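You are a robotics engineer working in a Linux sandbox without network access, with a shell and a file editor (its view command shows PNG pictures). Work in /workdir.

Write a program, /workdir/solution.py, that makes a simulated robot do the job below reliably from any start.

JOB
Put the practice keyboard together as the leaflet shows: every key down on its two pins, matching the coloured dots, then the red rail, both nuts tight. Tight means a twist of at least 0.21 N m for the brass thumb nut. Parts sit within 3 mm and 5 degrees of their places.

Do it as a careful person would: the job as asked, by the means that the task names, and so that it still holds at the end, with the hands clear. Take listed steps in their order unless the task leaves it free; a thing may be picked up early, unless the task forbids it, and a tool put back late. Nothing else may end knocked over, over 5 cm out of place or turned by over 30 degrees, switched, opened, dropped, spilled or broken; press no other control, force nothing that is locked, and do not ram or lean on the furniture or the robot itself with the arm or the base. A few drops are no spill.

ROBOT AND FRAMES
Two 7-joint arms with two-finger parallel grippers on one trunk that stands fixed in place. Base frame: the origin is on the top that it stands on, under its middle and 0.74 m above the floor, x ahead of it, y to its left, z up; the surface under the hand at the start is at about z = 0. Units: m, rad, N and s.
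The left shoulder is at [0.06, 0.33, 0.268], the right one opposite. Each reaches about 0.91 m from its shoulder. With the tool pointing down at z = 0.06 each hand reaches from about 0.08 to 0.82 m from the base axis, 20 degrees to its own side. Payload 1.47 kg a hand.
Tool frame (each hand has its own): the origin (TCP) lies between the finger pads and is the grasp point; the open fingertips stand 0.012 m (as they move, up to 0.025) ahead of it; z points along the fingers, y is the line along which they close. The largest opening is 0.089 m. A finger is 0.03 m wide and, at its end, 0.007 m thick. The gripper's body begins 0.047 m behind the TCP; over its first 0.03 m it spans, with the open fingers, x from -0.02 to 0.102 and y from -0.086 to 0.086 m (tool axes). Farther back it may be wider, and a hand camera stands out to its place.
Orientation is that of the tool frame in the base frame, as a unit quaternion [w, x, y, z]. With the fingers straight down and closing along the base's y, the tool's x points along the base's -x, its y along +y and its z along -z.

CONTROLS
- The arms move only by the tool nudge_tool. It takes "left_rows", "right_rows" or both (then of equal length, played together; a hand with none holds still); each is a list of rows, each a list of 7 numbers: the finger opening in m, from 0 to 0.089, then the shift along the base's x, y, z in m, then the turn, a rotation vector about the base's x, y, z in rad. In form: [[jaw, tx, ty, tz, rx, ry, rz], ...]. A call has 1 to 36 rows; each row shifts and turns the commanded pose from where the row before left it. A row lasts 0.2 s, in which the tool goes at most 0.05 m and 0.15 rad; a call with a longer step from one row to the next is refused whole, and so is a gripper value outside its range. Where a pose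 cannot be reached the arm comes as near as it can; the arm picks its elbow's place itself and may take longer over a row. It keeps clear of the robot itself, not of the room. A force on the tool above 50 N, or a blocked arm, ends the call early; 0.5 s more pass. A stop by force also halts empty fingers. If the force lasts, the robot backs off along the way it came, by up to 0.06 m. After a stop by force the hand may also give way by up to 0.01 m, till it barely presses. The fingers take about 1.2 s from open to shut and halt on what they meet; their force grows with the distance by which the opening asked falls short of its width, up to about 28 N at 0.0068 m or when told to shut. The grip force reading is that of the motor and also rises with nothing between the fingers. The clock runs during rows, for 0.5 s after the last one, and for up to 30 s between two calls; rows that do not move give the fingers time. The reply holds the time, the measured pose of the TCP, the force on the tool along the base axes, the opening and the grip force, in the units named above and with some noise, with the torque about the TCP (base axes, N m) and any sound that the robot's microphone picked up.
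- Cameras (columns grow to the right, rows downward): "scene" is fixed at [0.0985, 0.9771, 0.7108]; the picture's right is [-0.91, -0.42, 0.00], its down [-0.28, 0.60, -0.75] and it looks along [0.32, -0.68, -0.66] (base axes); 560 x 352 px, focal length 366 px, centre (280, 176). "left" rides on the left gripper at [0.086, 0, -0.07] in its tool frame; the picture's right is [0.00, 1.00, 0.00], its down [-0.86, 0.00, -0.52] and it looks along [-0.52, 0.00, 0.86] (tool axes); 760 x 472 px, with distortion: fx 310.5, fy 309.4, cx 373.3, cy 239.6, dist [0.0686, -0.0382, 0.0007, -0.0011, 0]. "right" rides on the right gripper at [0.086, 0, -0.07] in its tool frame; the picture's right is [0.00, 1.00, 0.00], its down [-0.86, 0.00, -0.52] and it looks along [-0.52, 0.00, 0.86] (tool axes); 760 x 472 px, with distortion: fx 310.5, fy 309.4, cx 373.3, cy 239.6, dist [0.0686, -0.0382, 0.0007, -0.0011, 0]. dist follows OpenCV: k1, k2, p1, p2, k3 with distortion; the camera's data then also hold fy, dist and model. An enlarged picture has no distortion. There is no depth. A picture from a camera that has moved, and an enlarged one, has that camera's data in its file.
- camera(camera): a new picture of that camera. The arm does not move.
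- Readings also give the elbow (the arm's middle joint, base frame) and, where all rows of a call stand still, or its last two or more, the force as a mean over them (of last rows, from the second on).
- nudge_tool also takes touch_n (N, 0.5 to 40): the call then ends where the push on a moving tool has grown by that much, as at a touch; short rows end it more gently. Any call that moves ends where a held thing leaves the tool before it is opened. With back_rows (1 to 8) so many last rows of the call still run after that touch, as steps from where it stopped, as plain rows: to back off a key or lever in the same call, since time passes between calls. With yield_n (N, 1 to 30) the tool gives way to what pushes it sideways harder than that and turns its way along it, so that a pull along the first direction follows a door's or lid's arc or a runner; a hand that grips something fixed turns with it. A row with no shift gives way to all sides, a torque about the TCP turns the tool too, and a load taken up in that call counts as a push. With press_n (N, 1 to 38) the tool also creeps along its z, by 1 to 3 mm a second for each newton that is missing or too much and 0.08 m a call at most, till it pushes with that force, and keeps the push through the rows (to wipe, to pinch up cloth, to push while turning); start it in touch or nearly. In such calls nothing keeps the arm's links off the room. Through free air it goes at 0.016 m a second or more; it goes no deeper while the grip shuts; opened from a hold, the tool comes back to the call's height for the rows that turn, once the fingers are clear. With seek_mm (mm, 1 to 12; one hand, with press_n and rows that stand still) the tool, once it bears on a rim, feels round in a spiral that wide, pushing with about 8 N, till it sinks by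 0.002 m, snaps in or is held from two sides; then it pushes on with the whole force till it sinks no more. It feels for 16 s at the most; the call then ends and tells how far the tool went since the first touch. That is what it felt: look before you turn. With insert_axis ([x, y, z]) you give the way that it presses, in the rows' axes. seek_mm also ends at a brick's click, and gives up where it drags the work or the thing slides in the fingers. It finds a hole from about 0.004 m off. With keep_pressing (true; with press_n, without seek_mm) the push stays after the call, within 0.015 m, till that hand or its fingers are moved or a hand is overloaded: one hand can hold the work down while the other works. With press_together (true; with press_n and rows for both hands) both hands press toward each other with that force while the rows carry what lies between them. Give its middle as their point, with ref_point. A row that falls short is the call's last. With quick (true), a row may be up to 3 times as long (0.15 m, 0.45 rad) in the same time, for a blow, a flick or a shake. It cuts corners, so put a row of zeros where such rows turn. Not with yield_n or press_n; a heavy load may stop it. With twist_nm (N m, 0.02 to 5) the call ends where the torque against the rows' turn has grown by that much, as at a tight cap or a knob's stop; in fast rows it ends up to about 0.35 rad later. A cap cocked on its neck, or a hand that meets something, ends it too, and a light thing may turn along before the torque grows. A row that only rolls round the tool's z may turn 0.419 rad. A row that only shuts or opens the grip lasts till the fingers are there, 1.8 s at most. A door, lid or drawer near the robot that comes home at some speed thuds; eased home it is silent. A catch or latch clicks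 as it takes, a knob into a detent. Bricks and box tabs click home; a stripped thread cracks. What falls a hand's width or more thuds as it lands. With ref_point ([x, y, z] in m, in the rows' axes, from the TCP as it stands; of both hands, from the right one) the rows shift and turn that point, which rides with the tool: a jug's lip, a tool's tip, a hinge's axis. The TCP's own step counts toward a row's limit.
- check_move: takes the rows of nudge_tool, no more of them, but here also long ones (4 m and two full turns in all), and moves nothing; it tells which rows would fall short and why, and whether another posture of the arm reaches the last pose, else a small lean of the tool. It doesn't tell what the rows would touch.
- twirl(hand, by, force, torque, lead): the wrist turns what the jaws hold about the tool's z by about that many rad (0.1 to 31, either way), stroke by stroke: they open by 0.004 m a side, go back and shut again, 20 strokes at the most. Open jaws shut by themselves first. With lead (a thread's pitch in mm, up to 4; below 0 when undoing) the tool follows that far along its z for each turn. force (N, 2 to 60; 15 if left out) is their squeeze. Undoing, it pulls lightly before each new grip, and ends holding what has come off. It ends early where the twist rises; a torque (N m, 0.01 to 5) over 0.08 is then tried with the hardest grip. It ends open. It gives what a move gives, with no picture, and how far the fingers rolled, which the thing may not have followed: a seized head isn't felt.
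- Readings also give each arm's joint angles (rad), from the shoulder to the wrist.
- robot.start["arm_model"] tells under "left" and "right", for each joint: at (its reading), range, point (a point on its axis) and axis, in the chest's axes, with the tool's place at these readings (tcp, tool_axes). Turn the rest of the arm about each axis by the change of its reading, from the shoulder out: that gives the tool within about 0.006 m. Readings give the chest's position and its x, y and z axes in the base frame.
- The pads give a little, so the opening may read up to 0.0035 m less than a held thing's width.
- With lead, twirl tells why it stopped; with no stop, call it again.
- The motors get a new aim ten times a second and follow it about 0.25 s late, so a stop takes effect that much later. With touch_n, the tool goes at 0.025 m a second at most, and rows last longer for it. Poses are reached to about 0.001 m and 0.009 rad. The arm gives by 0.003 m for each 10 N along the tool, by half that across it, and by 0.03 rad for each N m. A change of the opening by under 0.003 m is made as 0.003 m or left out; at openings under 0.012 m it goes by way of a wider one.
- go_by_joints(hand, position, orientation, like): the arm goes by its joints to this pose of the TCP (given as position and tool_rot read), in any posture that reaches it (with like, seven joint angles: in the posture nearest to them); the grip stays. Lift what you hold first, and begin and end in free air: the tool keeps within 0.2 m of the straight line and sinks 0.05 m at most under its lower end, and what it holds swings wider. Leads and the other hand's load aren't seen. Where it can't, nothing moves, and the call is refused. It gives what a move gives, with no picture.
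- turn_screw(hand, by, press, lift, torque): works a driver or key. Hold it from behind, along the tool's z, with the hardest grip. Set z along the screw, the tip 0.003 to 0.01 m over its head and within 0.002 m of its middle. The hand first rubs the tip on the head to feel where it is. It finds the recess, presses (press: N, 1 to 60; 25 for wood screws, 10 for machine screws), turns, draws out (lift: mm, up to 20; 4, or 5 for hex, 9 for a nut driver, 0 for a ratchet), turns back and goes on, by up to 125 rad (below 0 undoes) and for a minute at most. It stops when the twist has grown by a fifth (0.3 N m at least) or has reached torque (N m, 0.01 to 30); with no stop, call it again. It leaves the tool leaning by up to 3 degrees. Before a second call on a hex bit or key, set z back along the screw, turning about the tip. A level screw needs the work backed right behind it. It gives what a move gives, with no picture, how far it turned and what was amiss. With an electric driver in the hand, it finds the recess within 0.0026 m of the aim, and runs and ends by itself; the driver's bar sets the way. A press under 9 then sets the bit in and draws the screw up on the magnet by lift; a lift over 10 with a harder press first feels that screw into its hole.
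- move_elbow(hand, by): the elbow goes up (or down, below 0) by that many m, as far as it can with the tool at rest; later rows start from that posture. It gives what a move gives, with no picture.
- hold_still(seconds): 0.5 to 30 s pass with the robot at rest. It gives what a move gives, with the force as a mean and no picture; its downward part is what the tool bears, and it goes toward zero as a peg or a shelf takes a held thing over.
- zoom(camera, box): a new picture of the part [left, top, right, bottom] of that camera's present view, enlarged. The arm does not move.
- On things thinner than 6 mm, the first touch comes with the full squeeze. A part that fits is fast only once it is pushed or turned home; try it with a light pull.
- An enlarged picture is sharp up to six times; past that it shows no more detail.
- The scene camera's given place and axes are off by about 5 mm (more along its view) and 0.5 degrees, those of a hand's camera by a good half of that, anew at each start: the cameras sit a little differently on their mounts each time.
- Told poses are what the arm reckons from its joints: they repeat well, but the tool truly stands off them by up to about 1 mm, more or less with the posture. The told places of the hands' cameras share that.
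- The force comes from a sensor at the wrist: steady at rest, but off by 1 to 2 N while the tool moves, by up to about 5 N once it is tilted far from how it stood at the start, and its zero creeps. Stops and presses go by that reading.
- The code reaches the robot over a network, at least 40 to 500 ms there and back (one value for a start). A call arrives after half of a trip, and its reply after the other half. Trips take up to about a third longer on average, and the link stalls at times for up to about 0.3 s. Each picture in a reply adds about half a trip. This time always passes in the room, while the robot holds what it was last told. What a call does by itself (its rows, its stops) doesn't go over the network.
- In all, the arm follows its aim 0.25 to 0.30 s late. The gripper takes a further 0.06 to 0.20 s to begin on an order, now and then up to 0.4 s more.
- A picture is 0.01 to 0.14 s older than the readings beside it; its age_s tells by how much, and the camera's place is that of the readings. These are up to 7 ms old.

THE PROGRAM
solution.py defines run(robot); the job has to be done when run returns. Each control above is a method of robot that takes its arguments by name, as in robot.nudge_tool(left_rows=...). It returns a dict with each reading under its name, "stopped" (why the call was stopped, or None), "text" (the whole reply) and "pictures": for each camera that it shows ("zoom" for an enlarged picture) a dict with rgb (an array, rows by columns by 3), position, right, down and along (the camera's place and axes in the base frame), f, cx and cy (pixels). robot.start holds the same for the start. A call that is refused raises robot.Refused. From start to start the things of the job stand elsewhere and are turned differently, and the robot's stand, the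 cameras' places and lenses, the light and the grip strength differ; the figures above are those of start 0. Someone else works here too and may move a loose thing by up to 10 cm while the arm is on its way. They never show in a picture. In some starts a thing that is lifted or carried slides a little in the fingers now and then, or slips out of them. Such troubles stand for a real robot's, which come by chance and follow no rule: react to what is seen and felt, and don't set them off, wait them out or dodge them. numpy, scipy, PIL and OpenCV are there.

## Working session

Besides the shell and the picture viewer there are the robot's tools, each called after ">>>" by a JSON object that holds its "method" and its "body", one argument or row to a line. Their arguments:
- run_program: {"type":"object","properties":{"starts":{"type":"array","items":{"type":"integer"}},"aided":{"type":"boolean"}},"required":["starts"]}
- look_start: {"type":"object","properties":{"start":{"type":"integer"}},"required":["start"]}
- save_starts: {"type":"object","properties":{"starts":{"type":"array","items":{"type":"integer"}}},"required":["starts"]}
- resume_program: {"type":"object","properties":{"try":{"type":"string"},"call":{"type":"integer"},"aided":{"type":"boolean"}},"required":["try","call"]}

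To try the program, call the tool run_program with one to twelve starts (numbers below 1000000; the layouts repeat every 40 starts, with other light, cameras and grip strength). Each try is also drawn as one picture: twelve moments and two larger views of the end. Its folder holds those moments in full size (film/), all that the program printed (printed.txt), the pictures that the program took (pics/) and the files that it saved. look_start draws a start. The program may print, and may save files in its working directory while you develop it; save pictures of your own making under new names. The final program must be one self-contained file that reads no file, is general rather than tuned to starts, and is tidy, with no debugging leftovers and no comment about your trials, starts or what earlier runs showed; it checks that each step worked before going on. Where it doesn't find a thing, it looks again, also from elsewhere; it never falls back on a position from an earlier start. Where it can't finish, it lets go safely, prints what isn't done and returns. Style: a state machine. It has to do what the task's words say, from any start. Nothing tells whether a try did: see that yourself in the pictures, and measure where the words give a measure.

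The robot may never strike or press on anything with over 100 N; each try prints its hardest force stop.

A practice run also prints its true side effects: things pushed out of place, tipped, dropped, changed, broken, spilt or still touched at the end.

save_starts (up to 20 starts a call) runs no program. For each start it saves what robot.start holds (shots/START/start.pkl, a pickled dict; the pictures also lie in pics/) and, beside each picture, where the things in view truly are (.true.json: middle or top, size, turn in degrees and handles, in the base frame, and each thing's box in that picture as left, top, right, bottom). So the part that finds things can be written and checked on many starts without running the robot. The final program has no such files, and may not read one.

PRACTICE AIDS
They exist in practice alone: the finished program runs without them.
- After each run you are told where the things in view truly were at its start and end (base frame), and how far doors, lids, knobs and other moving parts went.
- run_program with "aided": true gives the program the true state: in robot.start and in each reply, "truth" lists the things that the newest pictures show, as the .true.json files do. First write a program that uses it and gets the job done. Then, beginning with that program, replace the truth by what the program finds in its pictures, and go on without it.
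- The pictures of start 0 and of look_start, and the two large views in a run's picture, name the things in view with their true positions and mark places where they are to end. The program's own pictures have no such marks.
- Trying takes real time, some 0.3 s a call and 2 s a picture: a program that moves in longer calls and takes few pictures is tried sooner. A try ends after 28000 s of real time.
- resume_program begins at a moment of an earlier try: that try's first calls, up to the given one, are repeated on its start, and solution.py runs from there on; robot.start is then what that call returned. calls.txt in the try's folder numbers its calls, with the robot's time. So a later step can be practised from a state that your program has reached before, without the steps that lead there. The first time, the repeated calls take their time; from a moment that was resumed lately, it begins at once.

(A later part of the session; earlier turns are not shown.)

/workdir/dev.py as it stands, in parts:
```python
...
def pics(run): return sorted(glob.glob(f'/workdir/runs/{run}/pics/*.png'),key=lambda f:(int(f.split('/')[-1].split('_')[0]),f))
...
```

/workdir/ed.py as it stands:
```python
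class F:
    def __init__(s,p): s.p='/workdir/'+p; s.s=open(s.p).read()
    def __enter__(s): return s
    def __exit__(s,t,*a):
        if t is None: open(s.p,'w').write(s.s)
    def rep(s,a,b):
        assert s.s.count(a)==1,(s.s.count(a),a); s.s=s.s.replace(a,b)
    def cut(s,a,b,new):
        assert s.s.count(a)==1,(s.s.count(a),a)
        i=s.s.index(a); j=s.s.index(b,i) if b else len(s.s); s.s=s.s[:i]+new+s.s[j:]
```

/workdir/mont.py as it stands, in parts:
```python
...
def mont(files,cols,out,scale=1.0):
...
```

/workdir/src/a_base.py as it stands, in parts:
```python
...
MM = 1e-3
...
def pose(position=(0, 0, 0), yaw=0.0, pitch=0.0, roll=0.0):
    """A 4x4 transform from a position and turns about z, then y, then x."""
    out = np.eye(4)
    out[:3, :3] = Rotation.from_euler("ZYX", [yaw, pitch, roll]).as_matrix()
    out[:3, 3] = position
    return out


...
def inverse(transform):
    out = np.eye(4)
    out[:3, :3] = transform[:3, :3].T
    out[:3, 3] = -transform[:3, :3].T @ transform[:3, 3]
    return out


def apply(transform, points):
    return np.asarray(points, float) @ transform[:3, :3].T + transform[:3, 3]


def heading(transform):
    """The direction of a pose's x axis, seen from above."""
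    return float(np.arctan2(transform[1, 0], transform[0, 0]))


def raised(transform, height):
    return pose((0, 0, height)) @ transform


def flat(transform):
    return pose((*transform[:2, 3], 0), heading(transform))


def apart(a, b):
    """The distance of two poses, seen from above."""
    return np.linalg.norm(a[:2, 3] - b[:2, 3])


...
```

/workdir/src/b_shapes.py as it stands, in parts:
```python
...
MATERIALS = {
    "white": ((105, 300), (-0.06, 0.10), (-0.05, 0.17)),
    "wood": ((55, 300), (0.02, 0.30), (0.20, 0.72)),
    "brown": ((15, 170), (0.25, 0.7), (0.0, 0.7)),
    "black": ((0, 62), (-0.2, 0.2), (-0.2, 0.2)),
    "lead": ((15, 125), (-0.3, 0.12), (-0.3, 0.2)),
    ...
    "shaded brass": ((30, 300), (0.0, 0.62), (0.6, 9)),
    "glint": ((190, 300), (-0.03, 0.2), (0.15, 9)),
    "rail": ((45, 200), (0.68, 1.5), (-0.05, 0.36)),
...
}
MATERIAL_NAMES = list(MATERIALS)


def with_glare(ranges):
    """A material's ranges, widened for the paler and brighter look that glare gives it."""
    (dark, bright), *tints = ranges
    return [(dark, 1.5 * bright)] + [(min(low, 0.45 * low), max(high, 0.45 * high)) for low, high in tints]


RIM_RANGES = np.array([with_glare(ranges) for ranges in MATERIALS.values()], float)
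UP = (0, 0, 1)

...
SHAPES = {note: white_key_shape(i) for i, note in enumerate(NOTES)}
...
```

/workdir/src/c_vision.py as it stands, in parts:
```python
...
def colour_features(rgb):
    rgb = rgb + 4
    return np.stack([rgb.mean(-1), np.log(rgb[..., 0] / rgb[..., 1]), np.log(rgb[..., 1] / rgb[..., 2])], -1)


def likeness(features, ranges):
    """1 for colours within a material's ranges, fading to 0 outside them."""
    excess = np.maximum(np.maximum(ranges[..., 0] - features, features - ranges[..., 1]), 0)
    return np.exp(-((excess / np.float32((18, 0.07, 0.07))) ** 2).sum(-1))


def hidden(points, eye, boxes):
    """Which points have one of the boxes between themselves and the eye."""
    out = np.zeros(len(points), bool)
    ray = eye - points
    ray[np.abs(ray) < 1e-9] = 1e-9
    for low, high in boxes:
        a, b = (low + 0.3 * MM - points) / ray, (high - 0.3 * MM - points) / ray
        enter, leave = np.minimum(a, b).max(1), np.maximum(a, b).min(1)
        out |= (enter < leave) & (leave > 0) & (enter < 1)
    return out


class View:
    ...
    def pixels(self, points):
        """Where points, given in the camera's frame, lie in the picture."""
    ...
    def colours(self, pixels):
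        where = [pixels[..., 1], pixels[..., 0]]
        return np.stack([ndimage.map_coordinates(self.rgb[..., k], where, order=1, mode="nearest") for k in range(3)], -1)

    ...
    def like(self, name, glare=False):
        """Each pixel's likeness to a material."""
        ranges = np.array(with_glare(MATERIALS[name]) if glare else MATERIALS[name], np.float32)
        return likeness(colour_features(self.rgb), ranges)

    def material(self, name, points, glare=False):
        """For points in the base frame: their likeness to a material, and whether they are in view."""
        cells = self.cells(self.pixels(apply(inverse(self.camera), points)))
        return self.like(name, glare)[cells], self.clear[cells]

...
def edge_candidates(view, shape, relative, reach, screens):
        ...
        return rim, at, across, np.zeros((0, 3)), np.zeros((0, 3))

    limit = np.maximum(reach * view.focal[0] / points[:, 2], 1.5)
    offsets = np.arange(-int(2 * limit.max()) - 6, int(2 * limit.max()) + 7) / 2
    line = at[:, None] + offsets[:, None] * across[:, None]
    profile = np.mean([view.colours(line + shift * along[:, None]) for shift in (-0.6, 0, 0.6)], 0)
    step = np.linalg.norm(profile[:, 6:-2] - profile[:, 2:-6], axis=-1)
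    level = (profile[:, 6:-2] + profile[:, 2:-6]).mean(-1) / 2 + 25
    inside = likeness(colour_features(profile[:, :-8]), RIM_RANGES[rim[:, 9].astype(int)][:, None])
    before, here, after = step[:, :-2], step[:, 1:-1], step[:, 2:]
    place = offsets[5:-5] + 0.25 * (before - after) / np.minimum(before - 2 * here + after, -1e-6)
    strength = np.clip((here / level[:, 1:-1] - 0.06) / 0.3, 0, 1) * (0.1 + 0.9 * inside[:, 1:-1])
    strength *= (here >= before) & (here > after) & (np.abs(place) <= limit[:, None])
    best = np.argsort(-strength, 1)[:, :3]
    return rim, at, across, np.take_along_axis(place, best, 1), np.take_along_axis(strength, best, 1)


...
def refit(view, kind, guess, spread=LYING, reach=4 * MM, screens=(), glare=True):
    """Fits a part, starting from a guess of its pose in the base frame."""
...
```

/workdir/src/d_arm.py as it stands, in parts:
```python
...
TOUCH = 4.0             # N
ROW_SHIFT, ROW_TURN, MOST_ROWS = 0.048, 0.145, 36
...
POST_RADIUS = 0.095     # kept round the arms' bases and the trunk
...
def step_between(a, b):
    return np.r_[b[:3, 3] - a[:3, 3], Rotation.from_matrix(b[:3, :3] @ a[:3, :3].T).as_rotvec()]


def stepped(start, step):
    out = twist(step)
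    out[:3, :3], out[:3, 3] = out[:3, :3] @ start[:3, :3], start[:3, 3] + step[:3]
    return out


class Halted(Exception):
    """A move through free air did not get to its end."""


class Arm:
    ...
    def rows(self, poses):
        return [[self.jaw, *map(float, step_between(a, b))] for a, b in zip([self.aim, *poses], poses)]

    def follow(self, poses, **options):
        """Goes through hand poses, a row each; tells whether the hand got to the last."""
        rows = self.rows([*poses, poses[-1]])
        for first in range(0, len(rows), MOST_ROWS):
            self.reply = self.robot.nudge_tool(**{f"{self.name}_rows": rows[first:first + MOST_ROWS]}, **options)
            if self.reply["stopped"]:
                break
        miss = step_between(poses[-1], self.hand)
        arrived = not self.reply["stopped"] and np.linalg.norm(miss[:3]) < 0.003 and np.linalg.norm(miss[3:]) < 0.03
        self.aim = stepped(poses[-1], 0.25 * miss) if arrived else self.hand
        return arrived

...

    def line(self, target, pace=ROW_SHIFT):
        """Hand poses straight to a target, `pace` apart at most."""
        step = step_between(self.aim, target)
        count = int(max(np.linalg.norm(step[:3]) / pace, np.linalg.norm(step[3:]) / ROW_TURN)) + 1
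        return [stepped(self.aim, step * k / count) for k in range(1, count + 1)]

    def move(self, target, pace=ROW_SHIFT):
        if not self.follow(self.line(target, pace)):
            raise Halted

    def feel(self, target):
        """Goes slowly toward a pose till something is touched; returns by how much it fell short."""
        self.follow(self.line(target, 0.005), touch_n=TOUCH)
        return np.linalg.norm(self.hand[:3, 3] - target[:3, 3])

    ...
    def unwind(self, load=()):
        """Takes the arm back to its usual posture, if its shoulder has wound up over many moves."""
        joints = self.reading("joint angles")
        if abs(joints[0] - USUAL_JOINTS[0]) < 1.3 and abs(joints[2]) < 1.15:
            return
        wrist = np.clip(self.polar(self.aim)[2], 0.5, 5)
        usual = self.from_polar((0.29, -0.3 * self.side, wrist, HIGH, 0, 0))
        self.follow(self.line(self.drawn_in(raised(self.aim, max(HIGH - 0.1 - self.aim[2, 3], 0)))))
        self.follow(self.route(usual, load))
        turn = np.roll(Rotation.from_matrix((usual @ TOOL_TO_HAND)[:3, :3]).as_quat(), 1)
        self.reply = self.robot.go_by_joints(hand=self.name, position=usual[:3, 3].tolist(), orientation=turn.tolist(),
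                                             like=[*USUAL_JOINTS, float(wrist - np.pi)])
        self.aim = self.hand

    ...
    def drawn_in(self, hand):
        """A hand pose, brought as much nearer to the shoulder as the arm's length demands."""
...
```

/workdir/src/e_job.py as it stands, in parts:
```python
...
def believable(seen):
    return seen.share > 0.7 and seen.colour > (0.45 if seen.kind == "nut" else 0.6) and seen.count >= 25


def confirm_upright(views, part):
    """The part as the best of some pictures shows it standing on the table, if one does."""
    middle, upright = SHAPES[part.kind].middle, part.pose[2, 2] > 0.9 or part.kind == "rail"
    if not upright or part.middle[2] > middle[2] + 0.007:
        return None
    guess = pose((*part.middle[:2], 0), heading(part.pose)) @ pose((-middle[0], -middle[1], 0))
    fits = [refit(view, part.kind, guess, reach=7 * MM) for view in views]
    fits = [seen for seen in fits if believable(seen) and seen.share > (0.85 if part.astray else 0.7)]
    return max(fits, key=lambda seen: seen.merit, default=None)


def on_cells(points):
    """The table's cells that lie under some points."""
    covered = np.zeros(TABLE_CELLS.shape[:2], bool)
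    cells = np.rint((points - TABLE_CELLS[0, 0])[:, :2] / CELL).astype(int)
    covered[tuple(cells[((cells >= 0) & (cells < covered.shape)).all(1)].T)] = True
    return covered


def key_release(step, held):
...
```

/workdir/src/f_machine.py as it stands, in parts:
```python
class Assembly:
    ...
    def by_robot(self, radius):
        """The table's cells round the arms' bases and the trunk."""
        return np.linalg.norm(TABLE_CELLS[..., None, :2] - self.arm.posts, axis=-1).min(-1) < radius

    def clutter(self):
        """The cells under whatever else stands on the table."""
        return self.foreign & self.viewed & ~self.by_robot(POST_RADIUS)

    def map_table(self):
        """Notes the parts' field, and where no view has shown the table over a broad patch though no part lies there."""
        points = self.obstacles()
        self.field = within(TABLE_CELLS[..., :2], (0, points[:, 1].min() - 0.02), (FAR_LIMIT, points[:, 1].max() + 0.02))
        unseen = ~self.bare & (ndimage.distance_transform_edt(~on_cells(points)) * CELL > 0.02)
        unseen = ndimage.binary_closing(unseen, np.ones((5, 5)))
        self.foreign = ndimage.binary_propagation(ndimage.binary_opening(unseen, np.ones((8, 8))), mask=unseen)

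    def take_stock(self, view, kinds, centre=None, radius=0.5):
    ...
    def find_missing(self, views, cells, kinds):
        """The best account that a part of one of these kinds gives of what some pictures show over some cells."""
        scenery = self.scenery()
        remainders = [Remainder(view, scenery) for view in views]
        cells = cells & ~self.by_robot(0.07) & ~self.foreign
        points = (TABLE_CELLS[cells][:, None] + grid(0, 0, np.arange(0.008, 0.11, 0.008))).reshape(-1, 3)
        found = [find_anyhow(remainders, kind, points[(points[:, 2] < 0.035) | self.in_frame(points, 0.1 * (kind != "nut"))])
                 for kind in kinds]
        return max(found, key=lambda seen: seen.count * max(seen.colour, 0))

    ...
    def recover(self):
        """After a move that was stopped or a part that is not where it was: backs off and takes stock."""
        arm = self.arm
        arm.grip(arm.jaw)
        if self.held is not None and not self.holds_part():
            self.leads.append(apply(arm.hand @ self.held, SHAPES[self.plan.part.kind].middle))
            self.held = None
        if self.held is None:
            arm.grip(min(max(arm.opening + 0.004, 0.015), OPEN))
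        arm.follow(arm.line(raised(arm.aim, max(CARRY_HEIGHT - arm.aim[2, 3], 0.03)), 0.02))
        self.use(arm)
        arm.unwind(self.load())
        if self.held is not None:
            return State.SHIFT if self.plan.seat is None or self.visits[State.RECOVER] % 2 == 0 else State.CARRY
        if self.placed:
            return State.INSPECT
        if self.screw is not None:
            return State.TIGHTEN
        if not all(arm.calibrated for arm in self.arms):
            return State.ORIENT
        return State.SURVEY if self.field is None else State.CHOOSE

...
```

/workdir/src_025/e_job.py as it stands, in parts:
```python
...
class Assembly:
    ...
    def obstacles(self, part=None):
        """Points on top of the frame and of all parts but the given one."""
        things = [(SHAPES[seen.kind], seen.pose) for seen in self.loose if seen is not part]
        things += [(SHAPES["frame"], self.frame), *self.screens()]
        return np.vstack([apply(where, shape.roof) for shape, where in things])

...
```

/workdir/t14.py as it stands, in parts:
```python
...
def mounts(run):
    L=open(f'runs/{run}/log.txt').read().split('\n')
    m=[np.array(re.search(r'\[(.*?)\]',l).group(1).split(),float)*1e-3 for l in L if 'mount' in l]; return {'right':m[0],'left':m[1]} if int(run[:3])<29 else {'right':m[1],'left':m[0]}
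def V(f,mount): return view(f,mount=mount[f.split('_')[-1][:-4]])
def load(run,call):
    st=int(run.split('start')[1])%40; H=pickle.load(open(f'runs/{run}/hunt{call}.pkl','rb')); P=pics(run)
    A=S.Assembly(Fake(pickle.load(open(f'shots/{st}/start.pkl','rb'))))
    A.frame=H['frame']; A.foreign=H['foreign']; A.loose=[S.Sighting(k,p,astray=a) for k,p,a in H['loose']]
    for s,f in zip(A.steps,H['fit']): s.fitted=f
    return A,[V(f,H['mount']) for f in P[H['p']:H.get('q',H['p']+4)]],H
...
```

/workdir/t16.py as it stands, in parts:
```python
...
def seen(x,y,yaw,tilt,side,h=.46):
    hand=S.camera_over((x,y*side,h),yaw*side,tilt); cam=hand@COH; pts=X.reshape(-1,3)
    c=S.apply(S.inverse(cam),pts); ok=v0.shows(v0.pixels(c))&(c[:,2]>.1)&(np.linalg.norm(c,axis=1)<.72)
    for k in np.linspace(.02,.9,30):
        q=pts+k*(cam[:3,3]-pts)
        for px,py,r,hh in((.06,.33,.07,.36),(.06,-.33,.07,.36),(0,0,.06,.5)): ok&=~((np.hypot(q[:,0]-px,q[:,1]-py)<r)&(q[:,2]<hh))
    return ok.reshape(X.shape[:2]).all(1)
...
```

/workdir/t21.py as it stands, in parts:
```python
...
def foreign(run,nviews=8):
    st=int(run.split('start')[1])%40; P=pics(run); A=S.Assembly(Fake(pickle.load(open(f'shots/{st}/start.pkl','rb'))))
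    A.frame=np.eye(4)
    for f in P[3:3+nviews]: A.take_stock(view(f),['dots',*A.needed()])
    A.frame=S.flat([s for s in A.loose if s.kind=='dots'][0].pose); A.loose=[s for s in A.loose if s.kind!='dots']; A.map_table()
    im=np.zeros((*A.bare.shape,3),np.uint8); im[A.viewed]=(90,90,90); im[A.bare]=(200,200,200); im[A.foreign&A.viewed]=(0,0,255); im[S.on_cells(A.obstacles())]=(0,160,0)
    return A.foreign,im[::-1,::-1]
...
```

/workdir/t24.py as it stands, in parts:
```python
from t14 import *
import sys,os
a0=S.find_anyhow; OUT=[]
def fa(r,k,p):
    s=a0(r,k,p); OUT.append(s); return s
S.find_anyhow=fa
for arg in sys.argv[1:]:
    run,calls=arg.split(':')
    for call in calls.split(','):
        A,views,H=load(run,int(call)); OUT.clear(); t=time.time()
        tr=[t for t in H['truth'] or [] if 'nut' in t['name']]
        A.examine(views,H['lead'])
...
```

```bash
cd /workdir && cat > t27.py <<'EOF'
from t14 import *
import glob
for f in sorted(glob.glob('runs/029_start*/hunt*.pkl'))[::2]:
    run,call=f.split('/')[1],int(f.split('hunt')[1][:-4]); H=pickle.load(open(f,'rb'))
    c=[s for s in H.get('found',[]) if s[0]=='nut' and s[2]]
    if not c: continue
    A,views,H=load(run,call); mid=S.apply(c[0][1],(0,0,.008))
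    tr=[t['tilt'] for t in H['truth'] or [] if 'nut' in t['name'] and np.linalg.norm(t['centre']-mid)<.02]
    fits=[S.refit(v,'nut',S.pose((*mid[:2],0)),reach=.007) for v in views]; fits=[S.refit(v,'nut',S.flat(s.pose),reach=.003) for v,s in zip(views,fits)]
    xy=np.array([s.pose[:2,3] for s in fits]); d=np.linalg.norm(xy-np.median(xy,0),axis=1)*1e3
    print(run[9:],call,tr,f'est {np.degrees(np.arccos(c[0][1][2,2])):.0f}','sh',' '.join(f'{s.share*100:.0f}' for s in fits),'| d',' '.join(f'{x:.1f}' for x in d),f'col {np.median([s.colour for s in fits]):.2f}')
EOF
python3 t27.py
```

```text
0 107 [0] est 156 sh 91 95 100 95 95 100 93 89 | d 0.1 0.1 0.2 0.6 0.3 0.2 0.2 0.1 col 0.96
0 169 [0] est 153 sh 91 93 100 98 98 100 95 84 | d 0.2 0.1 0.2 0.1 0.3 0.2 0.1 0.1 col 0.97
1 207 [] est 111 sh 20 25 32 39 27 30 23 27 | d 1.9 2.2 0.3 0.2 0.3 1.0 2.2 1.5 col 0.31
1 258 [] est 67 sh 34 27 34 27 18 20 25 23 | d 1.3 0.3 1.6 6.7 6.8 3.9 0.6 0.2 col 0.36
1 304 [] est 68 sh 18 30 25 32 20 16 20 25 | d 5.1 1.7 0.7 0.8 0.1 0.7 5.0 6.7 col 0.36
1 434 [] est 155 sh 100 100 100 100 100 100 95 98 | d 0.0 0.3 0.4 0.3 0.5 0.3 0.4 0.7 col 0.95
1 502 [] est 156 sh 98 100 100 100 100 100 98 98 | d 0.2 0.1 0.1 0.3 0.8 0.7 0.8 1.0 col 0.93
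1 572 [] est 159 sh 98 100 100 100 100 100 98 93 | d 0.5 0.8 0.2 0.5 0.1 0.3 0.6 0.6 col 0.94
1 646 [] est 152 sh 100 100 100 100 95 100 100 100 | d 0.5 0.6 0.8 0.4 0.2 0.6 0.8 0.5 col 0.92
1 69 [0] est 133 sh 100 100 100 100 100 100 100 100 | d 0.7 0.8 0.1 0.2 0.6 0.3 0.6 1.6 col 0.98
1 757 [] est 151 sh 100 100 100 100 98 95 100 100 | d 0.3 0.6 0.7 0.4 0.5 0.6 0.6 0.6 col 0.94
1 829 [] est 94 sh 55 66 59 43 39 66 41 55 | d 0.1 0.1 0.7 2.8 1.2 2.2 1.8 0.2 col 0.41
1 903 [] est 177 sh 89 84 91 82 75 75 80 77 | d 5.0 2.2 1.9 1.9 2.2 2.3 2.2 2.5 col 0.60
17 112 [] est 149 sh 57 57 66 75 50 55 61 50 | d 0.6 0.9 1.5 2.3 0.6 1.1 2.3 2.4 col 0.43
17 177 [] est 96 sh 52 39 61 48 36 57 41 43 | d 1.8 2.0 1.1 3.6 4.0 0.9 2.0 1.5 col 0.37
17 241 [] est 152 sh 93 95 93 84 84 93 98 95 | d 0.2 0.6 0.3 0.1 0.2 0.1 0.0 0.3 col 0.97
17 312 [] est 154 sh 89 91 89 80 82 91 95 91 | d 0.3 0.4 0.3 0.2 0.1 0.2 0.4 0.2 col 0.97
17 379 [] est 150 sh 84 98 93 95 89 91 89 86 | d 0.3 0.5 0.1 0.5 0.3 0.2 0.5 0.2 col 0.98
17 447 [] est 149 sh 91 100 93 75 75 93 98 91 | d 0.5 0.6 0.6 0.2 0.4 0.1 0.1 0.6 col 0.98
17 518 [] est 156 sh 89 93 89 89 84 89 91 89 | d 0.2 0.6 0.4 0.3 0.3 0.0 0.1 0.1 col 0.97
3 127 [0] est 160 sh 84 86 98 98 95 100 93 89 | d 0.4 0.4 0.5 0.6 0.6 0.5 0.6 0.4 col 0.96
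3 96 [] est 179 sh 80 77 82 80 73 77 52 57 | d 4.5 1.2 1.1 3.0 4.5 1.5 2.9 2.9 col 0.63
5 150 [0] est 142 sh 89 95 100 100 100 95 89 100 | d 0.3 0.1 0.1 0.3 0.7 0.6 0.4 0.6 col 0.95
5 222 [0] est 150 sh 89 91 95 95 95 95 84 77 | d 1.5 0.4 0.7 0.7 0.9 0.6 0.8 0.8 col 0.95
5 284 [0] est 149 sh 82 80 95 95 98 98 84 80 | d 0.9 0.5 0.6 0.4 0.6 0.7 0.5 0.8 col 0.95
5 352 [90] est 119 sh 66 50 59 57 36 43 30 55 | d 0.5 2.0 1.3 0.8 2.9 1.5 0.7 1.4 col 0.40
5 421 [0] est 148 sh 82 82 98 86 95 100 86 77 | d 1.8 0.7 0.6 0.3 0.5 0.7 0.6 0.9 col 0.92
5 487 [0] est 158 sh 86 86 95 98 98 93 84 86 | d 0.7 1.3 0.7 0.8 0.7 0.4 0.5 0.7 col 0.95
5 555 [90] est 107 sh 59 36 68 55 43 48 32 43 | d 1.8 2.2 1.1 1.6 2.4 0.4 2.4 2.5 col 0.34
9 137 [0] est 158 sh 98 80 100 100 100 100 91 91 | d 0.4 0.4 0.1 0.6 0.5 0.3 0.2 0.3 col 0.94
9 209 [0] est 149 sh 84 100 100 100 100 100 95 93 | d 0.4 0.0 0.1 0.0 0.4 0.4 0.2 0.2 col 0.94
9 281 [0] est 142 sh 95 95 100 100 100 100 91 93 | d 0.3 0.2 0.1 0.3 0.8 0.3 0.1 0.4 col 0.94
9 428 [0] est 159 sh 91 91 100 100 100 100 91 95 | d 0.5 0.2 0.1 0.3 0.5 0.3 0.5 0.5 col 0.94
9 497 [90] est 90 sh 50 61 57 55 48 36 52 52 | d 2.1 1.5 2.1 0.1 0.9 2.6 0.9 2.0 col 0.34
9 575 [0] est 150 sh 93 89 100 100 100 100 93 93 | d 0.4 0.2 0.1 0.1 0.3 0.2 0.2 0.3 col 0.93
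9 648 [0] est 155 sh 93 91 100 100 100 100 95 93 | d 0.3 0.1 0.1 0.1 0.3 0.6 0.2 0.3 col 0.95
9 715 [] est 173 sh 66 100 89 75 77 80 75 66 | d 3.2 2.2 0.8 2.6 2.0 2.9 3.7 3.2 col 0.87
9 783 [90] est 97 sh 64 39 57 43 41 48 43 52 | d 1.3 4.6 0.4 4.7 6.2 1.6 0.4 1.6 col 0.38
9 853 [0] est 155 sh 84 91 100 100 100 100 95 84 | d 0.3 0.2 0.2 0.1 0.3 0.4 0.3 0.1 col 0.95
```

```bash
cd /workdir && cat > e1.py <<'EOF'
from ed import F
with F('src/e_job.py') as f:
    f.cut("def confirm_upright(","def on_cells(",'''def confirm_upright(views, part):
    """The part as the best of some pictures shows it standing on the table, if one does.

    A fallen nut looks much the same upside down, but then the pictures disagree on its place.
    """
    middle, upright = SHAPES[part.kind].middle, part.pose[2, 2] > 0.9 or part.kind in ("rail", "nut")
    if not upright or part.middle[2] > middle[2] + 0.008:
        return None
    guess = pose((*part.middle[:2], 0), heading(part.pose)) @ pose((-middle[0], -middle[1], 0))
    fits = [refit(view, part.kind, guess, reach=7 * MM) for view in views]
    fits = [seen for seen in fits if believable(seen) and seen.share > 0.7 + 0.15 * (part.astray and part.kind != "nut")]
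    if part.astray and part.kind == "nut":
        gaps = [apart(a.pose, b.pose) for a, b in itertools.combinations(fits, 2)]
        if not gaps or np.median(gaps) > 1.8 * MM:
            return None
    return max(fits, key=lambda seen: seen.merit, default=None)


''')
EOF
python3 e1.py; cat > t28.py <<'EOF'
from t14 import *
ims=[]
for run,call in(('029_start1',172),('029_start5',119),('029_start17',112),('029_start9',105)):
    A,views,H=load(run,call); im=np.full((*A.foreign.shape,3),200,np.uint8); im[A.foreign]=(0,0,255); im[S.on_cells(A.obstacles())]=(0,160,0); ims.append(cv2.resize(im[::-1,::-1],None,fx=2.17,fy=2.17,interpolation=0))
A,views,H=load('029_start1',172); ims+=[v.rgb[...,::-1].astype(np.uint8) for v in views[:3]]
A,views,H=load('029_start1',304); ims+=[views[5].rgb[...,::-1].astype(np.uint8)]
mont(ims,2,'v/a.png',.9)
EOF
python3 t28.py; grep -n -B3 -A3 "REFUSED" runs/029_start1/log.txt runs/029_start9/log.txt | cut -c1-190 | head -50; grep -B4 -A2 "blocked" runs/029_start{5,17}/log.txt | cut -c1-190 | head -30
```

```text
runs/029_start1/log.txt-189-recover call 417 t 980.1 thumb nut 1 right elbow z 0.546 [ 0.5  0.2  0.6  1.7 -0.4  1.9  1.1]
runs/029_start1/log.txt-190-      ~ joints [ 0.6 -0.6 -0.2  2.2 -0.1  1.6 -2.5]
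runs/029_start1/log.txt-191-carry call 423 t 992.6 thumb nut 1 right elbow z 0.5469 [ 0.5  0.2  0.6  1.6 -0.4  2.   1.1]
runs/029_start1/log.txt:192:      ! REFUSED nudge_tool row 29 steps farther than a row can; nothing moved
runs/029_start1/log.txt-193-recover call 424 t 992.6 thumb nut 1 right elbow z 0.5469 [ 0.5  0.2  0.6  1.6 -0.4  2.   1.1]
runs/029_start1/log.txt-194-carry call 426 t 996.0 thumb nut 1 right elbow z 0.545 [ 0.5  0.2  0.6  1.5 -0.5  2.1  1.1]
runs/029_start1/log.txt:195:      ! REFUSED nudge_tool row 22 steps farther than a row can; nothing moved
runs/029_start1/log.txt-196-recover call 427 t 996.0 thumb nut 1 right elbow z 0.545 [ 0.5  0.2  0.6  1.5 -0.5  2.1  1.1]
runs/029_start1/log.txt-197-carry call 429 t 999.3 thumb nut 1 right elbow z 0.543 [ 0.5  0.2  0.6  1.4 -0.5  2.2  1. ]
runs/029_start1/log.txt-198-      ! DROP 430 0 [ 300. -140.   80.]
--
runs/029_start9/log.txt-139-    F [ 0.6 -0.5 -1. ] [-0.05  0.06 -0.05] w 0.0339 held   CHOOSE
runs/029_start9/log.txt-140-choose call 350 t 882.5 thumb nut 1 left elbow z 0.5259 [-0.8 -0.4  2.1  2.5  2.3  0.6 -2.3]
runs/029_start9/log.txt-141-hunt call 351 t 884.1 thumb nut 1 left elbow z 0.5581 [-0.6  0.2  2.   2.5  1.9 -0.  -2.2]
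runs/029_start9/log.txt:142:      ! REFUSED go_by_joints it found no way there; nothing moved
runs/029_start9/log.txt-143-recover call 354 t 888.9 thumb nut 1 left elbow z 0.5221 [-1.1  0.6  2.1  1.8  2.6 -1.7 -2.7]
runs/029_start9/log.txt-144-      ~ joints [ 0.4 -0.6 -0.1  2.2 -0.   1.6 -0.2]
runs/029_start9/log.txt-145-choose call 360 t 901.9 thumb nut 1 left elbow z 0.537 [ 0.4 -0.6 -0.1  2.2 -0.   1.6 -0.2]
runs/029_start5/log.txt-    missing {} astray ['nut']
runs/029_start5/log.txt-choose call 442 t 1131.8 thumb nut 1 left elbow z 0.5652 [ 0.9 -0.1  0.2  2.4  0.1  1.  -2.3]
runs/029_start5/log.txt-    plan nut right cost 4.21 open 0.0454 w 0.0274 along 0.000 q 0 left 73 [252. -36.  31.] [ 51. -30.   0.] SHIFT
runs/029_start5/log.txt-grasp call 447 t 1153.6 thumb nut 1 right elbow z 0.5241 [ 0.1 -0.7 -0.7  2.  -0.4  1.6 -2.4]
runs/029_start5/log.txt:      ! 450 nudge_tool stopped in row 4 (right hand): the arm was blocked (arm near the robot's body) [] [ 0.24 -0.05  0.07]
runs/029_start5/log.txt-    F [ 1.3 -0.4 -0.6] [0.08 0.16 0.14] w 0.0452 held   CHOOSE
runs/029_start5/log.txt-choose call 452 t 1168.4 thumb nut 1 right elbow z 0.548 [ 0.9 -0.5 -0.   3.2 -0.6 -0.  -2.6]
```

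View /workdir/v/a.png

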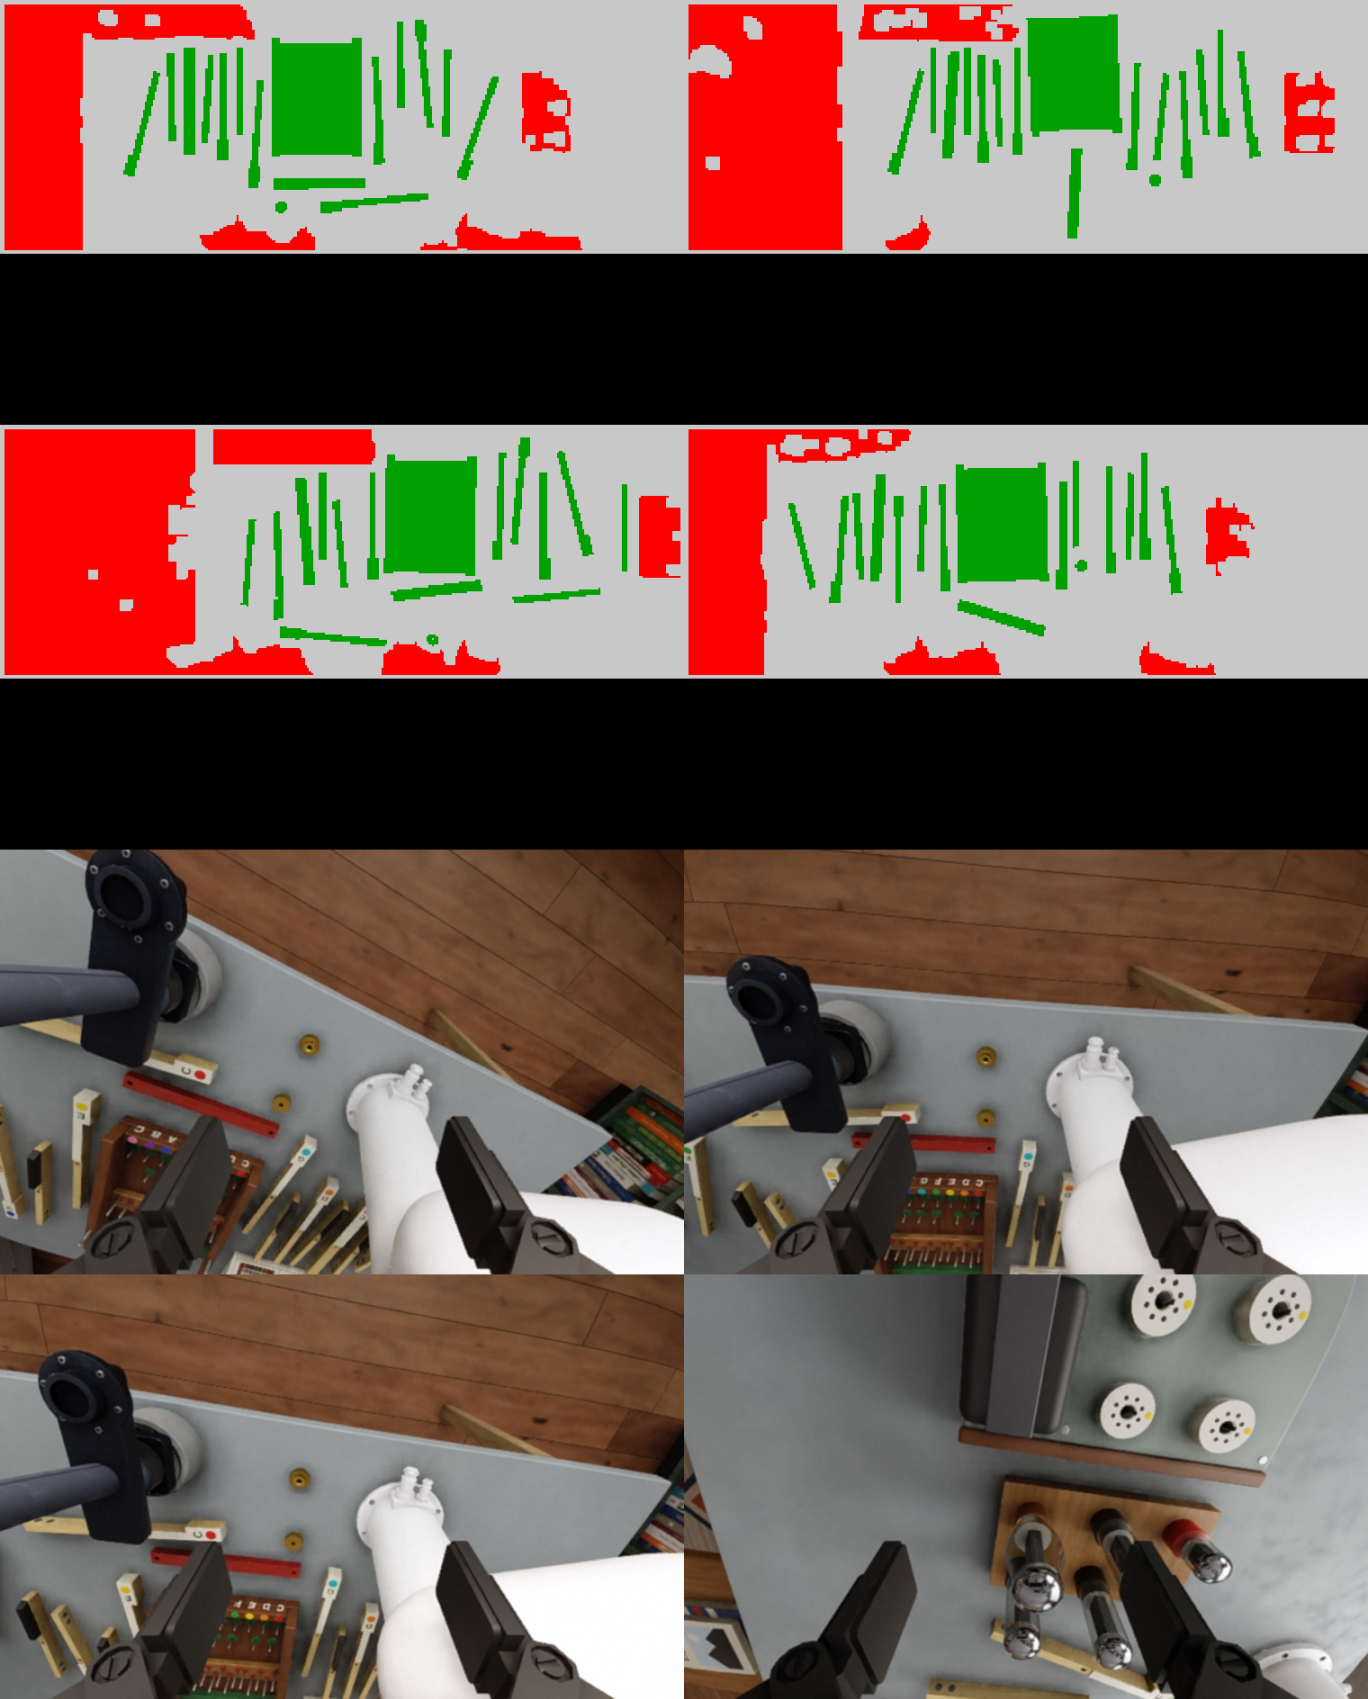

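```bash
cd /workdir && grep -n -B5 -A2 -E "! [0-9]+ " runs/029_start17/log.txt | grep -v "changed by as much" | grep -B5 -A2 -E "! [0-9]+ " | cut -c1-230 | head -40; grep -E "! [0-9]+ " runs/029_start{5,17}/log.txt | sed -E 's/.*! ([0-9]+) nudge_tool stopped in (row [0-9]+).*\[\] /\1 \2 /' | tr '\n' ';' | cut -c1-1500; echo; sed -n '/^locate/,/^carry/p' runs/029_start1/log.txt | head -30 | cut -c1-200
```

```text
59-choose call 162 t 374.6 thumb nut 1 right elbow z 0.562 [ 1.3 -0.  -0.1  2.3  0.1  1.  -2.1]
60-    plan nut left cost 5.30 open 0.0454 w 0.0274 along 0.000 q 0 left 108 [212.  86.  31.] [-113.  -30.    0.] SHIFT
61-grasp call 167 t 396.2 thumb nut 1 left elbow z 0.5321 [-0.  -0.6 -0.7  2.  -0.4  1.6 -2.4]
62-    F [ 0.5 -0.4 -0.1] [ 0.04  0.05 -0.03] w 0.0267 held [0.0 -0.0 -0.0 | 0 0 0]  SHIFT
63-shift call 171 t 412.0 thumb nut 1 left elbow z 0.563 [ 0.1 -0.2  0.8  2.9  1.4  0.6  0.7]
64:      ! 174 nudge_tool stopped in row 24 (left hand): the force on the tool passed its limit at 50 N (the readings are from after the [] [ 0.22 -0.06  0.04]
65-    F [ 0.  -0.6 -0.1] [ 0.08  0.01 -0.03] w 0.0328 held   CHOOSE
66-choose call 176 t 430.7 thumb nut 1 left elbow z 0.4581 [ 0.8  0.7  0.2  1.6  0.2  1.5 -2.7]
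219 row 25 [ 0.26 -0.03  0.04];250 row 24 [ 0.27 -0.03  0.04];281 row 25 [ 0.26 -0.03  0.04];315 row 26 [ 0.26 -0.03  0.04];349 row 24 [ 0.27 -0.03  0.04];384 row 23 [ 0.27 -0.03  0.04];418 row 25 [ 0.27 -0.03  0.04];450 row 4 [ 0.24 -0.05  0.07];484 row 25 [ 0.26 -0.03  0.04];518 row 25 [ 0.27 -0.03  0.04];552 row 25 [ 0.27 -0.03  0.04];586 row 23 [ 0.27 -0.03  0.04];80 row 25 [0.21 0.06 0.03];140 row 26 [0.21 0.05 0.03];174 row 24 [ 0.22 -0.06  0.04];207 row 26 [ 0.26 -0.6   0.03];238 row 26 [ 0.26 -0.6   0.03];309 row 26 [ 0.26 -0.6   0.03];346 row 26 [ 0.26 -0.6   0.03];407 row 26 [ 0.13 -0.58  0.03];478 row 26 [ 0.26 -0.59  0.03];545 row 9 [ 0.3  -0.6   0.05];569 row 9 [ 0.3  -0.58  0.04];

locate call 62 t 106.1 thumb nut 1 left elbow z 0.5251 [ 0.8 -0.6 -1.2  1.7 -0.3  1.8 -2. ]
      ~ joints [ 0.5 -0.6 -0.2  2.2 -0.1  1.6 -2.2]
    p28 detect nut [120.5 178.1 -0.0 | -0 0 0] 1.00 44 0.70
    p29 detect nut [120.5 178.2 -0.0 | -0 -0 0] 0.95 44 0.90 ; [59.5 175.6 -0.0 | -0 -0 0] 1.00 44 0.42
choose call 69 t 119.7 thumb nut 1 left elbow z 0.475 [ 0.2 -1.   0.5  2.3  0.4  1.7 -0. ]
hunt call 69 t 119.7 thumb nut 1 left elbow z 0.475 [ 0.2 -1.   0.5  2.3  0.4  1.7 -0. ]
      ! 71 nudge_tool  ['right hand out of reach, approached as far as the arm can: row 34 (row 34: the arm would meet the other arm; short by 0.011 m and 0.0 rad)'] [0.1  0.15 0.28]
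      ! 74 nudge_tool  ['right hand out of reach, approached as far as the arm can: row 1 (row 1: the arm would meet the other arm; short by 0.032 m and 0.035 rad)'] [0.1  0.15 0.28]
    p33 anyhow nut [ 60. 175.  15.] az 123 tilt 132 0.89 355
      ! 80 nudge_tool  ['right hand out of reach, approached as far as the arm can: row 2 (row 2: the arm would meet the other arm; short by 0.034 m and 0.017 rad)'] [0.1  0.15 0.23]
      ! 82 nudge_tool  ['right hand out of reach, approached as far as the arm can: row 1 (row 1: the arm would meet the other arm; short by 0.035 m and 0.07 rad)'] [0.1  0.15 0.23]
      ! 84 nudge_tool  ['right hand out of reach, approached as far as the arm can: row 36 (row 36: the arm would meet the other arm; short by 0.03 m and 0.017 rad)'] [0.13 0.17 0.19]
      ! 85 nudge_tool  ['right hand out of reach, approached as far as the arm can: row 1 (row 1: the arm would meet the other arm; short by 0.04 m and 0.017 rad)'] [0.14 0.17 0.19]
      ! 87 nudge_tool  ['right hand out of reach, approached as far as the arm can: row 33 (row 33: the arm would meet the other arm; short by 0.011 m and 0.0 rad)'] [0.14 0.17 0.17]
    p37 anyhow nut [ 60. 175.  15.] az 136 tilt 133 0.86 690
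      ? truth nut [0.057, 0.177, 0.008] 43.0 0
      ? truth nut [0.119, 0.18, 0.008] 52.0 0
    missing {} astray ['nut']
choose call 88 t 167.0 thumb nut 1 right elbow z 0.545 [ 1.3  0.2  0.1  2.  -0.1  1.   1.9]
    plan nut left cost 7.18 open 0.0454 w 0.0274 along 0.000 q 0 left 133 [ 65. 171.  34.] [-44.  45.  -0.] SHIFT
grasp call 92 t 185.5 thumb nut 1 left elbow z 0.519 [ 0.1 -0.7 -0.7  2.  -0.4  1.7 -2.4]
    F [-0.8 -0.2  0.1] [ 0.   -0.09 -0.06] w 0.0456 held   CHOOSE
choose call 98 t 203.1 thumb nut 1 left elbow z 0.5608 [ 1.2  0.  -0.1  2.7  0.3  1.2 -3. ]
hunt call 99 t 204.5 thumb nut 1 left elbow z 0.564 [ 1.2 -0.3 -0.1  2.6  0.2  1.6 -2.9]
      ! 105 nudge_tool  ['right hand out of reach, approached as far as the arm can: row 35 (row 35: the arm would meet the other arm; short by 0.024 m and 0.017 rad)'] [0.11 0.17 0.27]
      ! 106 nudge_tool  ['right hand out of reach, approached as far as the arm can: row 1 (row 1: the arm would meet the other arm; short by 0.043 m and 0.035 rad)'] [0.11 0.17 0.27]
    p41 anyhow nut [0. 0. 8.] az 0 tilt 0 0.00 0
      ? truth nut [0.028, 0.226, 0.008] 43.0 0
    missing {'nut': 1} astray []
choose call 111 t 235.3 thumb nut 1 right elbow z 0.555 [ 1.3  0.1  0.3  1.8 -0.2  1.3  1.8]
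```

```bash
cd /workdir && cat > t29.py <<'EOF'
from t14 import *
ims=[]
for run,k,xy in(('029_start1',28,(.0595,.1756)),('029_start1',29,(.0595,.1756)),('029_start0',32,(.1348,.1451))):
    v=V(pics(run)[k],mounts(run)); u=v.pixels(S.apply(S.inverse(v.camera),(*xy,.016))).astype(int)
    s=S.refit(v,'nut',S.pose((*xy,0)),glare=False); s2=S.refit(v,'nut',S.pose((*xy,0)))
    print(u,s.share,s.colour,s2.colour,[ (m[2],m[3],v.material(m[2],S.apply(s.pose,m[0]))[0].round(1)) for m in S.SHAPES['nut'].marks],S.colour_features(v.colours(v.pixels(S.apply(S.inverse(v.camera)@s.pose,S.SHAPES['nut'].marks[0][0])))).round(2)[::3].tolist())
    im=np.pad(v.rgb,((60,60),(60,60),(0,0)))[u[1]:u[1]+120,u[0]:u[0]+120]; ims.append(cv2.resize(im[...,::-1].astype(np.uint8),None,fx=3,fy=3,interpolation=2))
mont(ims,3,'v/a.png')
EOF
python3 t29.py
```

```text
[369 251] 0.36363636363636365 0.008481665515144522 0.012743076278601355 [('brass', True, array([0., 0., 0., 0., 0., 0., 0., 0.], dtype=float32)), ('brass', False, array([0., 0., 0., 0., 0., 0., 0., 0.], dtype=float32)), ('brass', False, array([0.], dtype=float32))] [[246.57000732421875, 0.009999999776482582, 0.12999999523162842], [250.39999389648438, 0.009999999776482582, 0.07999999821186066], [251.49000549316406, 0.009999999776482582, 0.07000000029802322]]
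[370 245] 1.0 0.4194123101476306 0.43558876544055564 [('brass', True, array([1. , 1. , 1. , 0.8, 0.9, 1. , 1. , 1. ], dtype=float32)), ('brass', False, array([0., 0., 0., 0., 0., 0., 0., 0.], dtype=float32)), ('brass', False, array([1.], dtype=float32))] [[175.67999267578125, 0.12999999523162842, 0.6399999856948853], [182.1699981689453, 0.10999999940395355, 0.5699999928474426], [177.75, 0.12999999523162842, 0.6200000047683716]]
[372 239] 0.9545454545454546 0.48110263823488536 0.48110263823488536 [('brass', True, array([1., 1., 1., 1., 1., 1., 1., 1.], dtype=float32)), ('brass', False, array([0., 0., 0., 0., 0., 0., 0., 0.], dtype=float32)), ('brass', False, array([0.9], dtype=float32))] [[148.07000732421875, 0.23999999463558197, 0.8500000238418579], [152.7100067138672, 0.23000000417232513, 0.8199999928474426], [153.38999938964844, 0.23000000417232513, 0.8199999928474426]]
```

View /workdir/v/a.png

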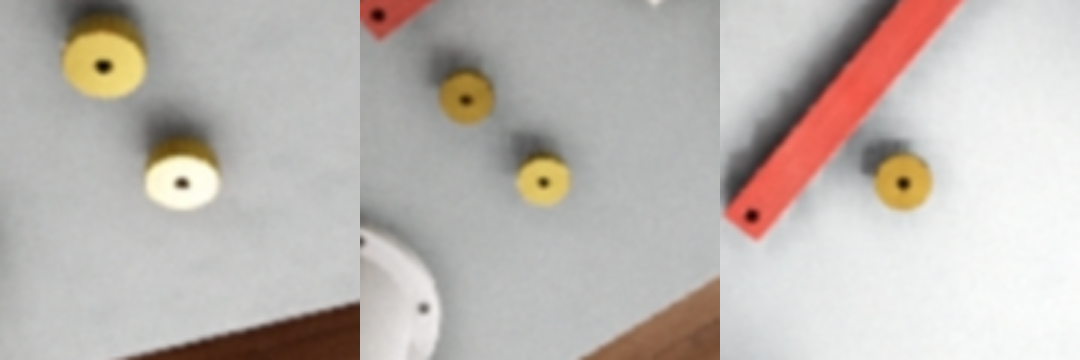

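```bash
cd /workdir && cat > e1.py <<'EOF'
from ed import F
with F('src/b_shapes.py') as f:
    f.cut("MATERIAL_NAMES = list(MATERIALS)\n","UP = (0, 0, 1)","MATERIAL_NAMES = list(MATERIALS)\n")
    f.rep('"glint": ((190, 300), (-0.03, 0.2), (0.15, 9))','"glint": ((190, 300), (-0.03, 0.2), (0.11, 9))')
with F('src/c_vision.py') as f:
    f.cut("def likeness(","def hidden(",'''def likeness(features, material, glare=False):
    """1 for colours within a material's ranges, fading to 0 outside them. Glare makes it paler and brighter."""
    ranges = MATERIALS[material]
    if glare:
        (dark, bright), *tints = ranges
        ranges = [(dark, 1.5 * bright)] + [(min(low, 0.45 * low), max(high, 0.45 * high)) for low, high in tints]
    low, high = np.float32(ranges).T
    excess = np.maximum(np.maximum(low - features, features - high), 0)
    like = np.exp(-((excess / np.float32((18, 0.07, 0.07))) ** 2).sum(-1))
    return np.maximum(like, likeness(features, "glint")) if glare and material == "brass" else like


''')
    f.rep('''        ranges = np.array(with_glare(MATERIALS[name]) if glare else MATERIALS[name], np.float32)
        return likeness(colour_features(self.rgb), ranges)
''','''        return likeness(colour_features(self.rgb), name, glare)
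''')
    f.rep('''    inside = likeness(colour_features(profile[:, :-8]), RIM_RANGES[rim[:, 9].astype(int)][:, None])
''','''    inside = np.zeros_like(step)
    for index in np.unique(rim[:, 9]):
        rows = rim[:, 9] == index
        inside[rows] = likeness(colour_features(profile[rows, :-8]), MATERIAL_NAMES[int(index)], True)
''')
with F('src/e_job.py') as f:
    f.rep('''seen.colour > (0.45 if seen.kind == "nut" else 0.6)''','''seen.colour > (1.25 - seen.share if seen.kind == "nut" else 0.6)''')
with F('src/d_arm.py') as f:
    f.rep('''        return [[self.jaw, *map(float, step_between(a, b))] for a, b in zip([self.aim, *poses], poses)]

''','''        return [[self.jaw, *map(float, step_between(a, b))] for a, b in zip([self.aim, *poses], poses)]

''')
    f.rep('''        rows = self.rows([*poses, poses[-1]])
''','''        rows = self.rows([each for a, b in zip([self.aim, *poses], [*poses, poses[-1]]) for each in line(a, b, 0.0495)])
''')
    f.cut("    def line(self","    def move(","")
    f.rep('''class Halted(Exception):''','''def line(start, end, pace=ROW_SHIFT):
    """Poses straight from one to another, a row and `pace` apart at most."""
    step = step_between(start, end)
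    count = int(max(np.linalg.norm(step[:3]) / pace, np.linalg.norm(step[3:]) / (ROW_TURN + 0.004))) + 1
    return [stepped(start, step * k / count) for k in range(1, count + 1)]


class Halted(Exception):''')
    f.rep("self.follow(self.line(target, pace))","self.follow(line(self.aim, target, pace))")
    f.rep('''        self.follow(self.line(target, 0.005), touch_n=TOUCH)
''','''        way = line(self.aim, target, 0.0025)
        self.follow(way[:-6][1::2] + way[-6:], touch_n=TOUCH)
''')
    f.rep("self.follow(self.line(self.drawn_in(raised(","self.follow(line(self.aim, self.drawn_in(raised(")
with F('src/f_machine.py') as f:
    f.rep("arm.follow(arm.line(raised(arm.aim,","arm.follow(line(arm.aim, raised(arm.aim,")
    f.rep('''        self.foreign = ndimage.binary_propagation(ndimage.binary_opening(unseen, np.ones((8, 8))), mask=unseen)
''','''        broad = ndimage.binary_propagation(ndimage.binary_opening(unseen, np.ones((8, 8))), mask=unseen)
        self.foreign = ndimage.binary_fill_holes(broad) & ~self.by_robot(0.18)
''')
    f.rep("        return self.foreign & self.viewed & ~self.by_robot(POST_RADIUS)","        return self.foreign & self.viewed")
    f.rep("cells & ~self.by_robot(0.07) & ~self.foreign","cells & ~self.by_robot(0.07) & ~ndimage.binary_dilation(self.foreign, iterations=4)")
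EOF
python3 e1.py && grep -n "\.line(" src/*.py x_*.py | cut -c1-100; python3 t29.py | cut -c1-80; sed -i 's/A.frame=H\[.frame.\]; A.foreign=H\[.foreign.\];/A.frame=H["frame"]; A.foreign=S.ndimage.binary_fill_holes(H["foreign"])\&~A.by_robot(.18);/' t14.py;  (python3 t24.py 029_start0:107,138 029_start5:119,352 029_start9:105,463,715 > v/o1.txt &  python3 t24.py 029_start1:69,99,172,304,903 029_start17:112,143 029_start3:96 > v/o2.txt; wait); cat v/o1.txt v/o2.txt | cut -c1-150
```

```text
[369 251] 1.0 0.008481665515144522 0.8492327024725169 [('brass', True, array([0.
[370 245] 1.0 0.4194123101476306 0.43558876544055564 [('brass', True, array([1. 
[372 239] 0.9545454545454546 0.48110263823488536 0.48110263823488536 [('brass', 
start0 107 8 [ 361. -221.    9.] tilt 21 0.88 402 miss {} astray [] TRUE [([0.358, -0.221, 0.008], 0)] 15s
start0 138 8 [ 356. -228.   13.] tilt 89 0.65 229 miss {} astray ['nut'] TRUE [([0.355, -0.228, 0.013], 90)] 16s
start5 119 8 [257. -52.  12.] tilt 151 0.81 360 miss {} astray [] TRUE [([0.257, -0.052, 0.008], 0)] 14s
start5 352 8 [251. -33.  13.] tilt 92 0.57 211 miss {} astray ['nut'] TRUE [([0.25, -0.033, 0.013], 90)] 15s
start9 105 8 [ 210. -121.   14.] tilt 140 0.83 367 miss {} astray [] TRUE [([0.211, -0.12, 0.008], 0)] 13s
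start9 463 8 [ 235. -203.    8.] tilt 174 0.85 390 miss {} astray ['nut'] TRUE [] 14s
start9 715 8 [ 220. -235.    8.] tilt 174 0.86 391 miss {} astray ['nut'] TRUE [] 13s
start1 69 8 [ 59. 179.  11.] tilt 50 0.92 406 miss {} astray [] TRUE [([0.057, 0.177, 0.008], 0)] 12s
start1 99 4 [ 30. 222.  14.] tilt 129 0.89 201 miss {} astray [] TRUE [([0.028, 0.226, 0.008], 0)] 6s
start1 172 4 [ 17. 176.   9.] tilt 173 0.93 207 miss {} astray [] TRUE [([0.014, 0.177, 0.008], 180)] 6s
start1 304 8 [ 447. -540.   12.] tilt 63 0.25 77 miss {} astray ['nut'] TRUE [([0.014, 0.177, 0.008], 180)] 10s
start1 903 8 [ 341. -159.   10.] tilt 168 0.93 425 miss {} astray ['nut'] TRUE [([0.014, 0.177, 0.008], 180)] 16s
start17 112 8 [125. 122.  11.] tilt 59 0.82 355 miss {} astray ['nut'] TRUE [([0.099, -0.21, 0.008], 0)] 15s
start17 143 8 [211.  83.   9.] tilt 169 0.93 428 miss {} astray ['nut'] TRUE [([0.099, -0.21, 0.008], 0)] 15s
start3 96 8 [ 181. -138.    8.] tilt 178 0.90 416 miss {} astray ['nut'] TRUE [] 14s
```

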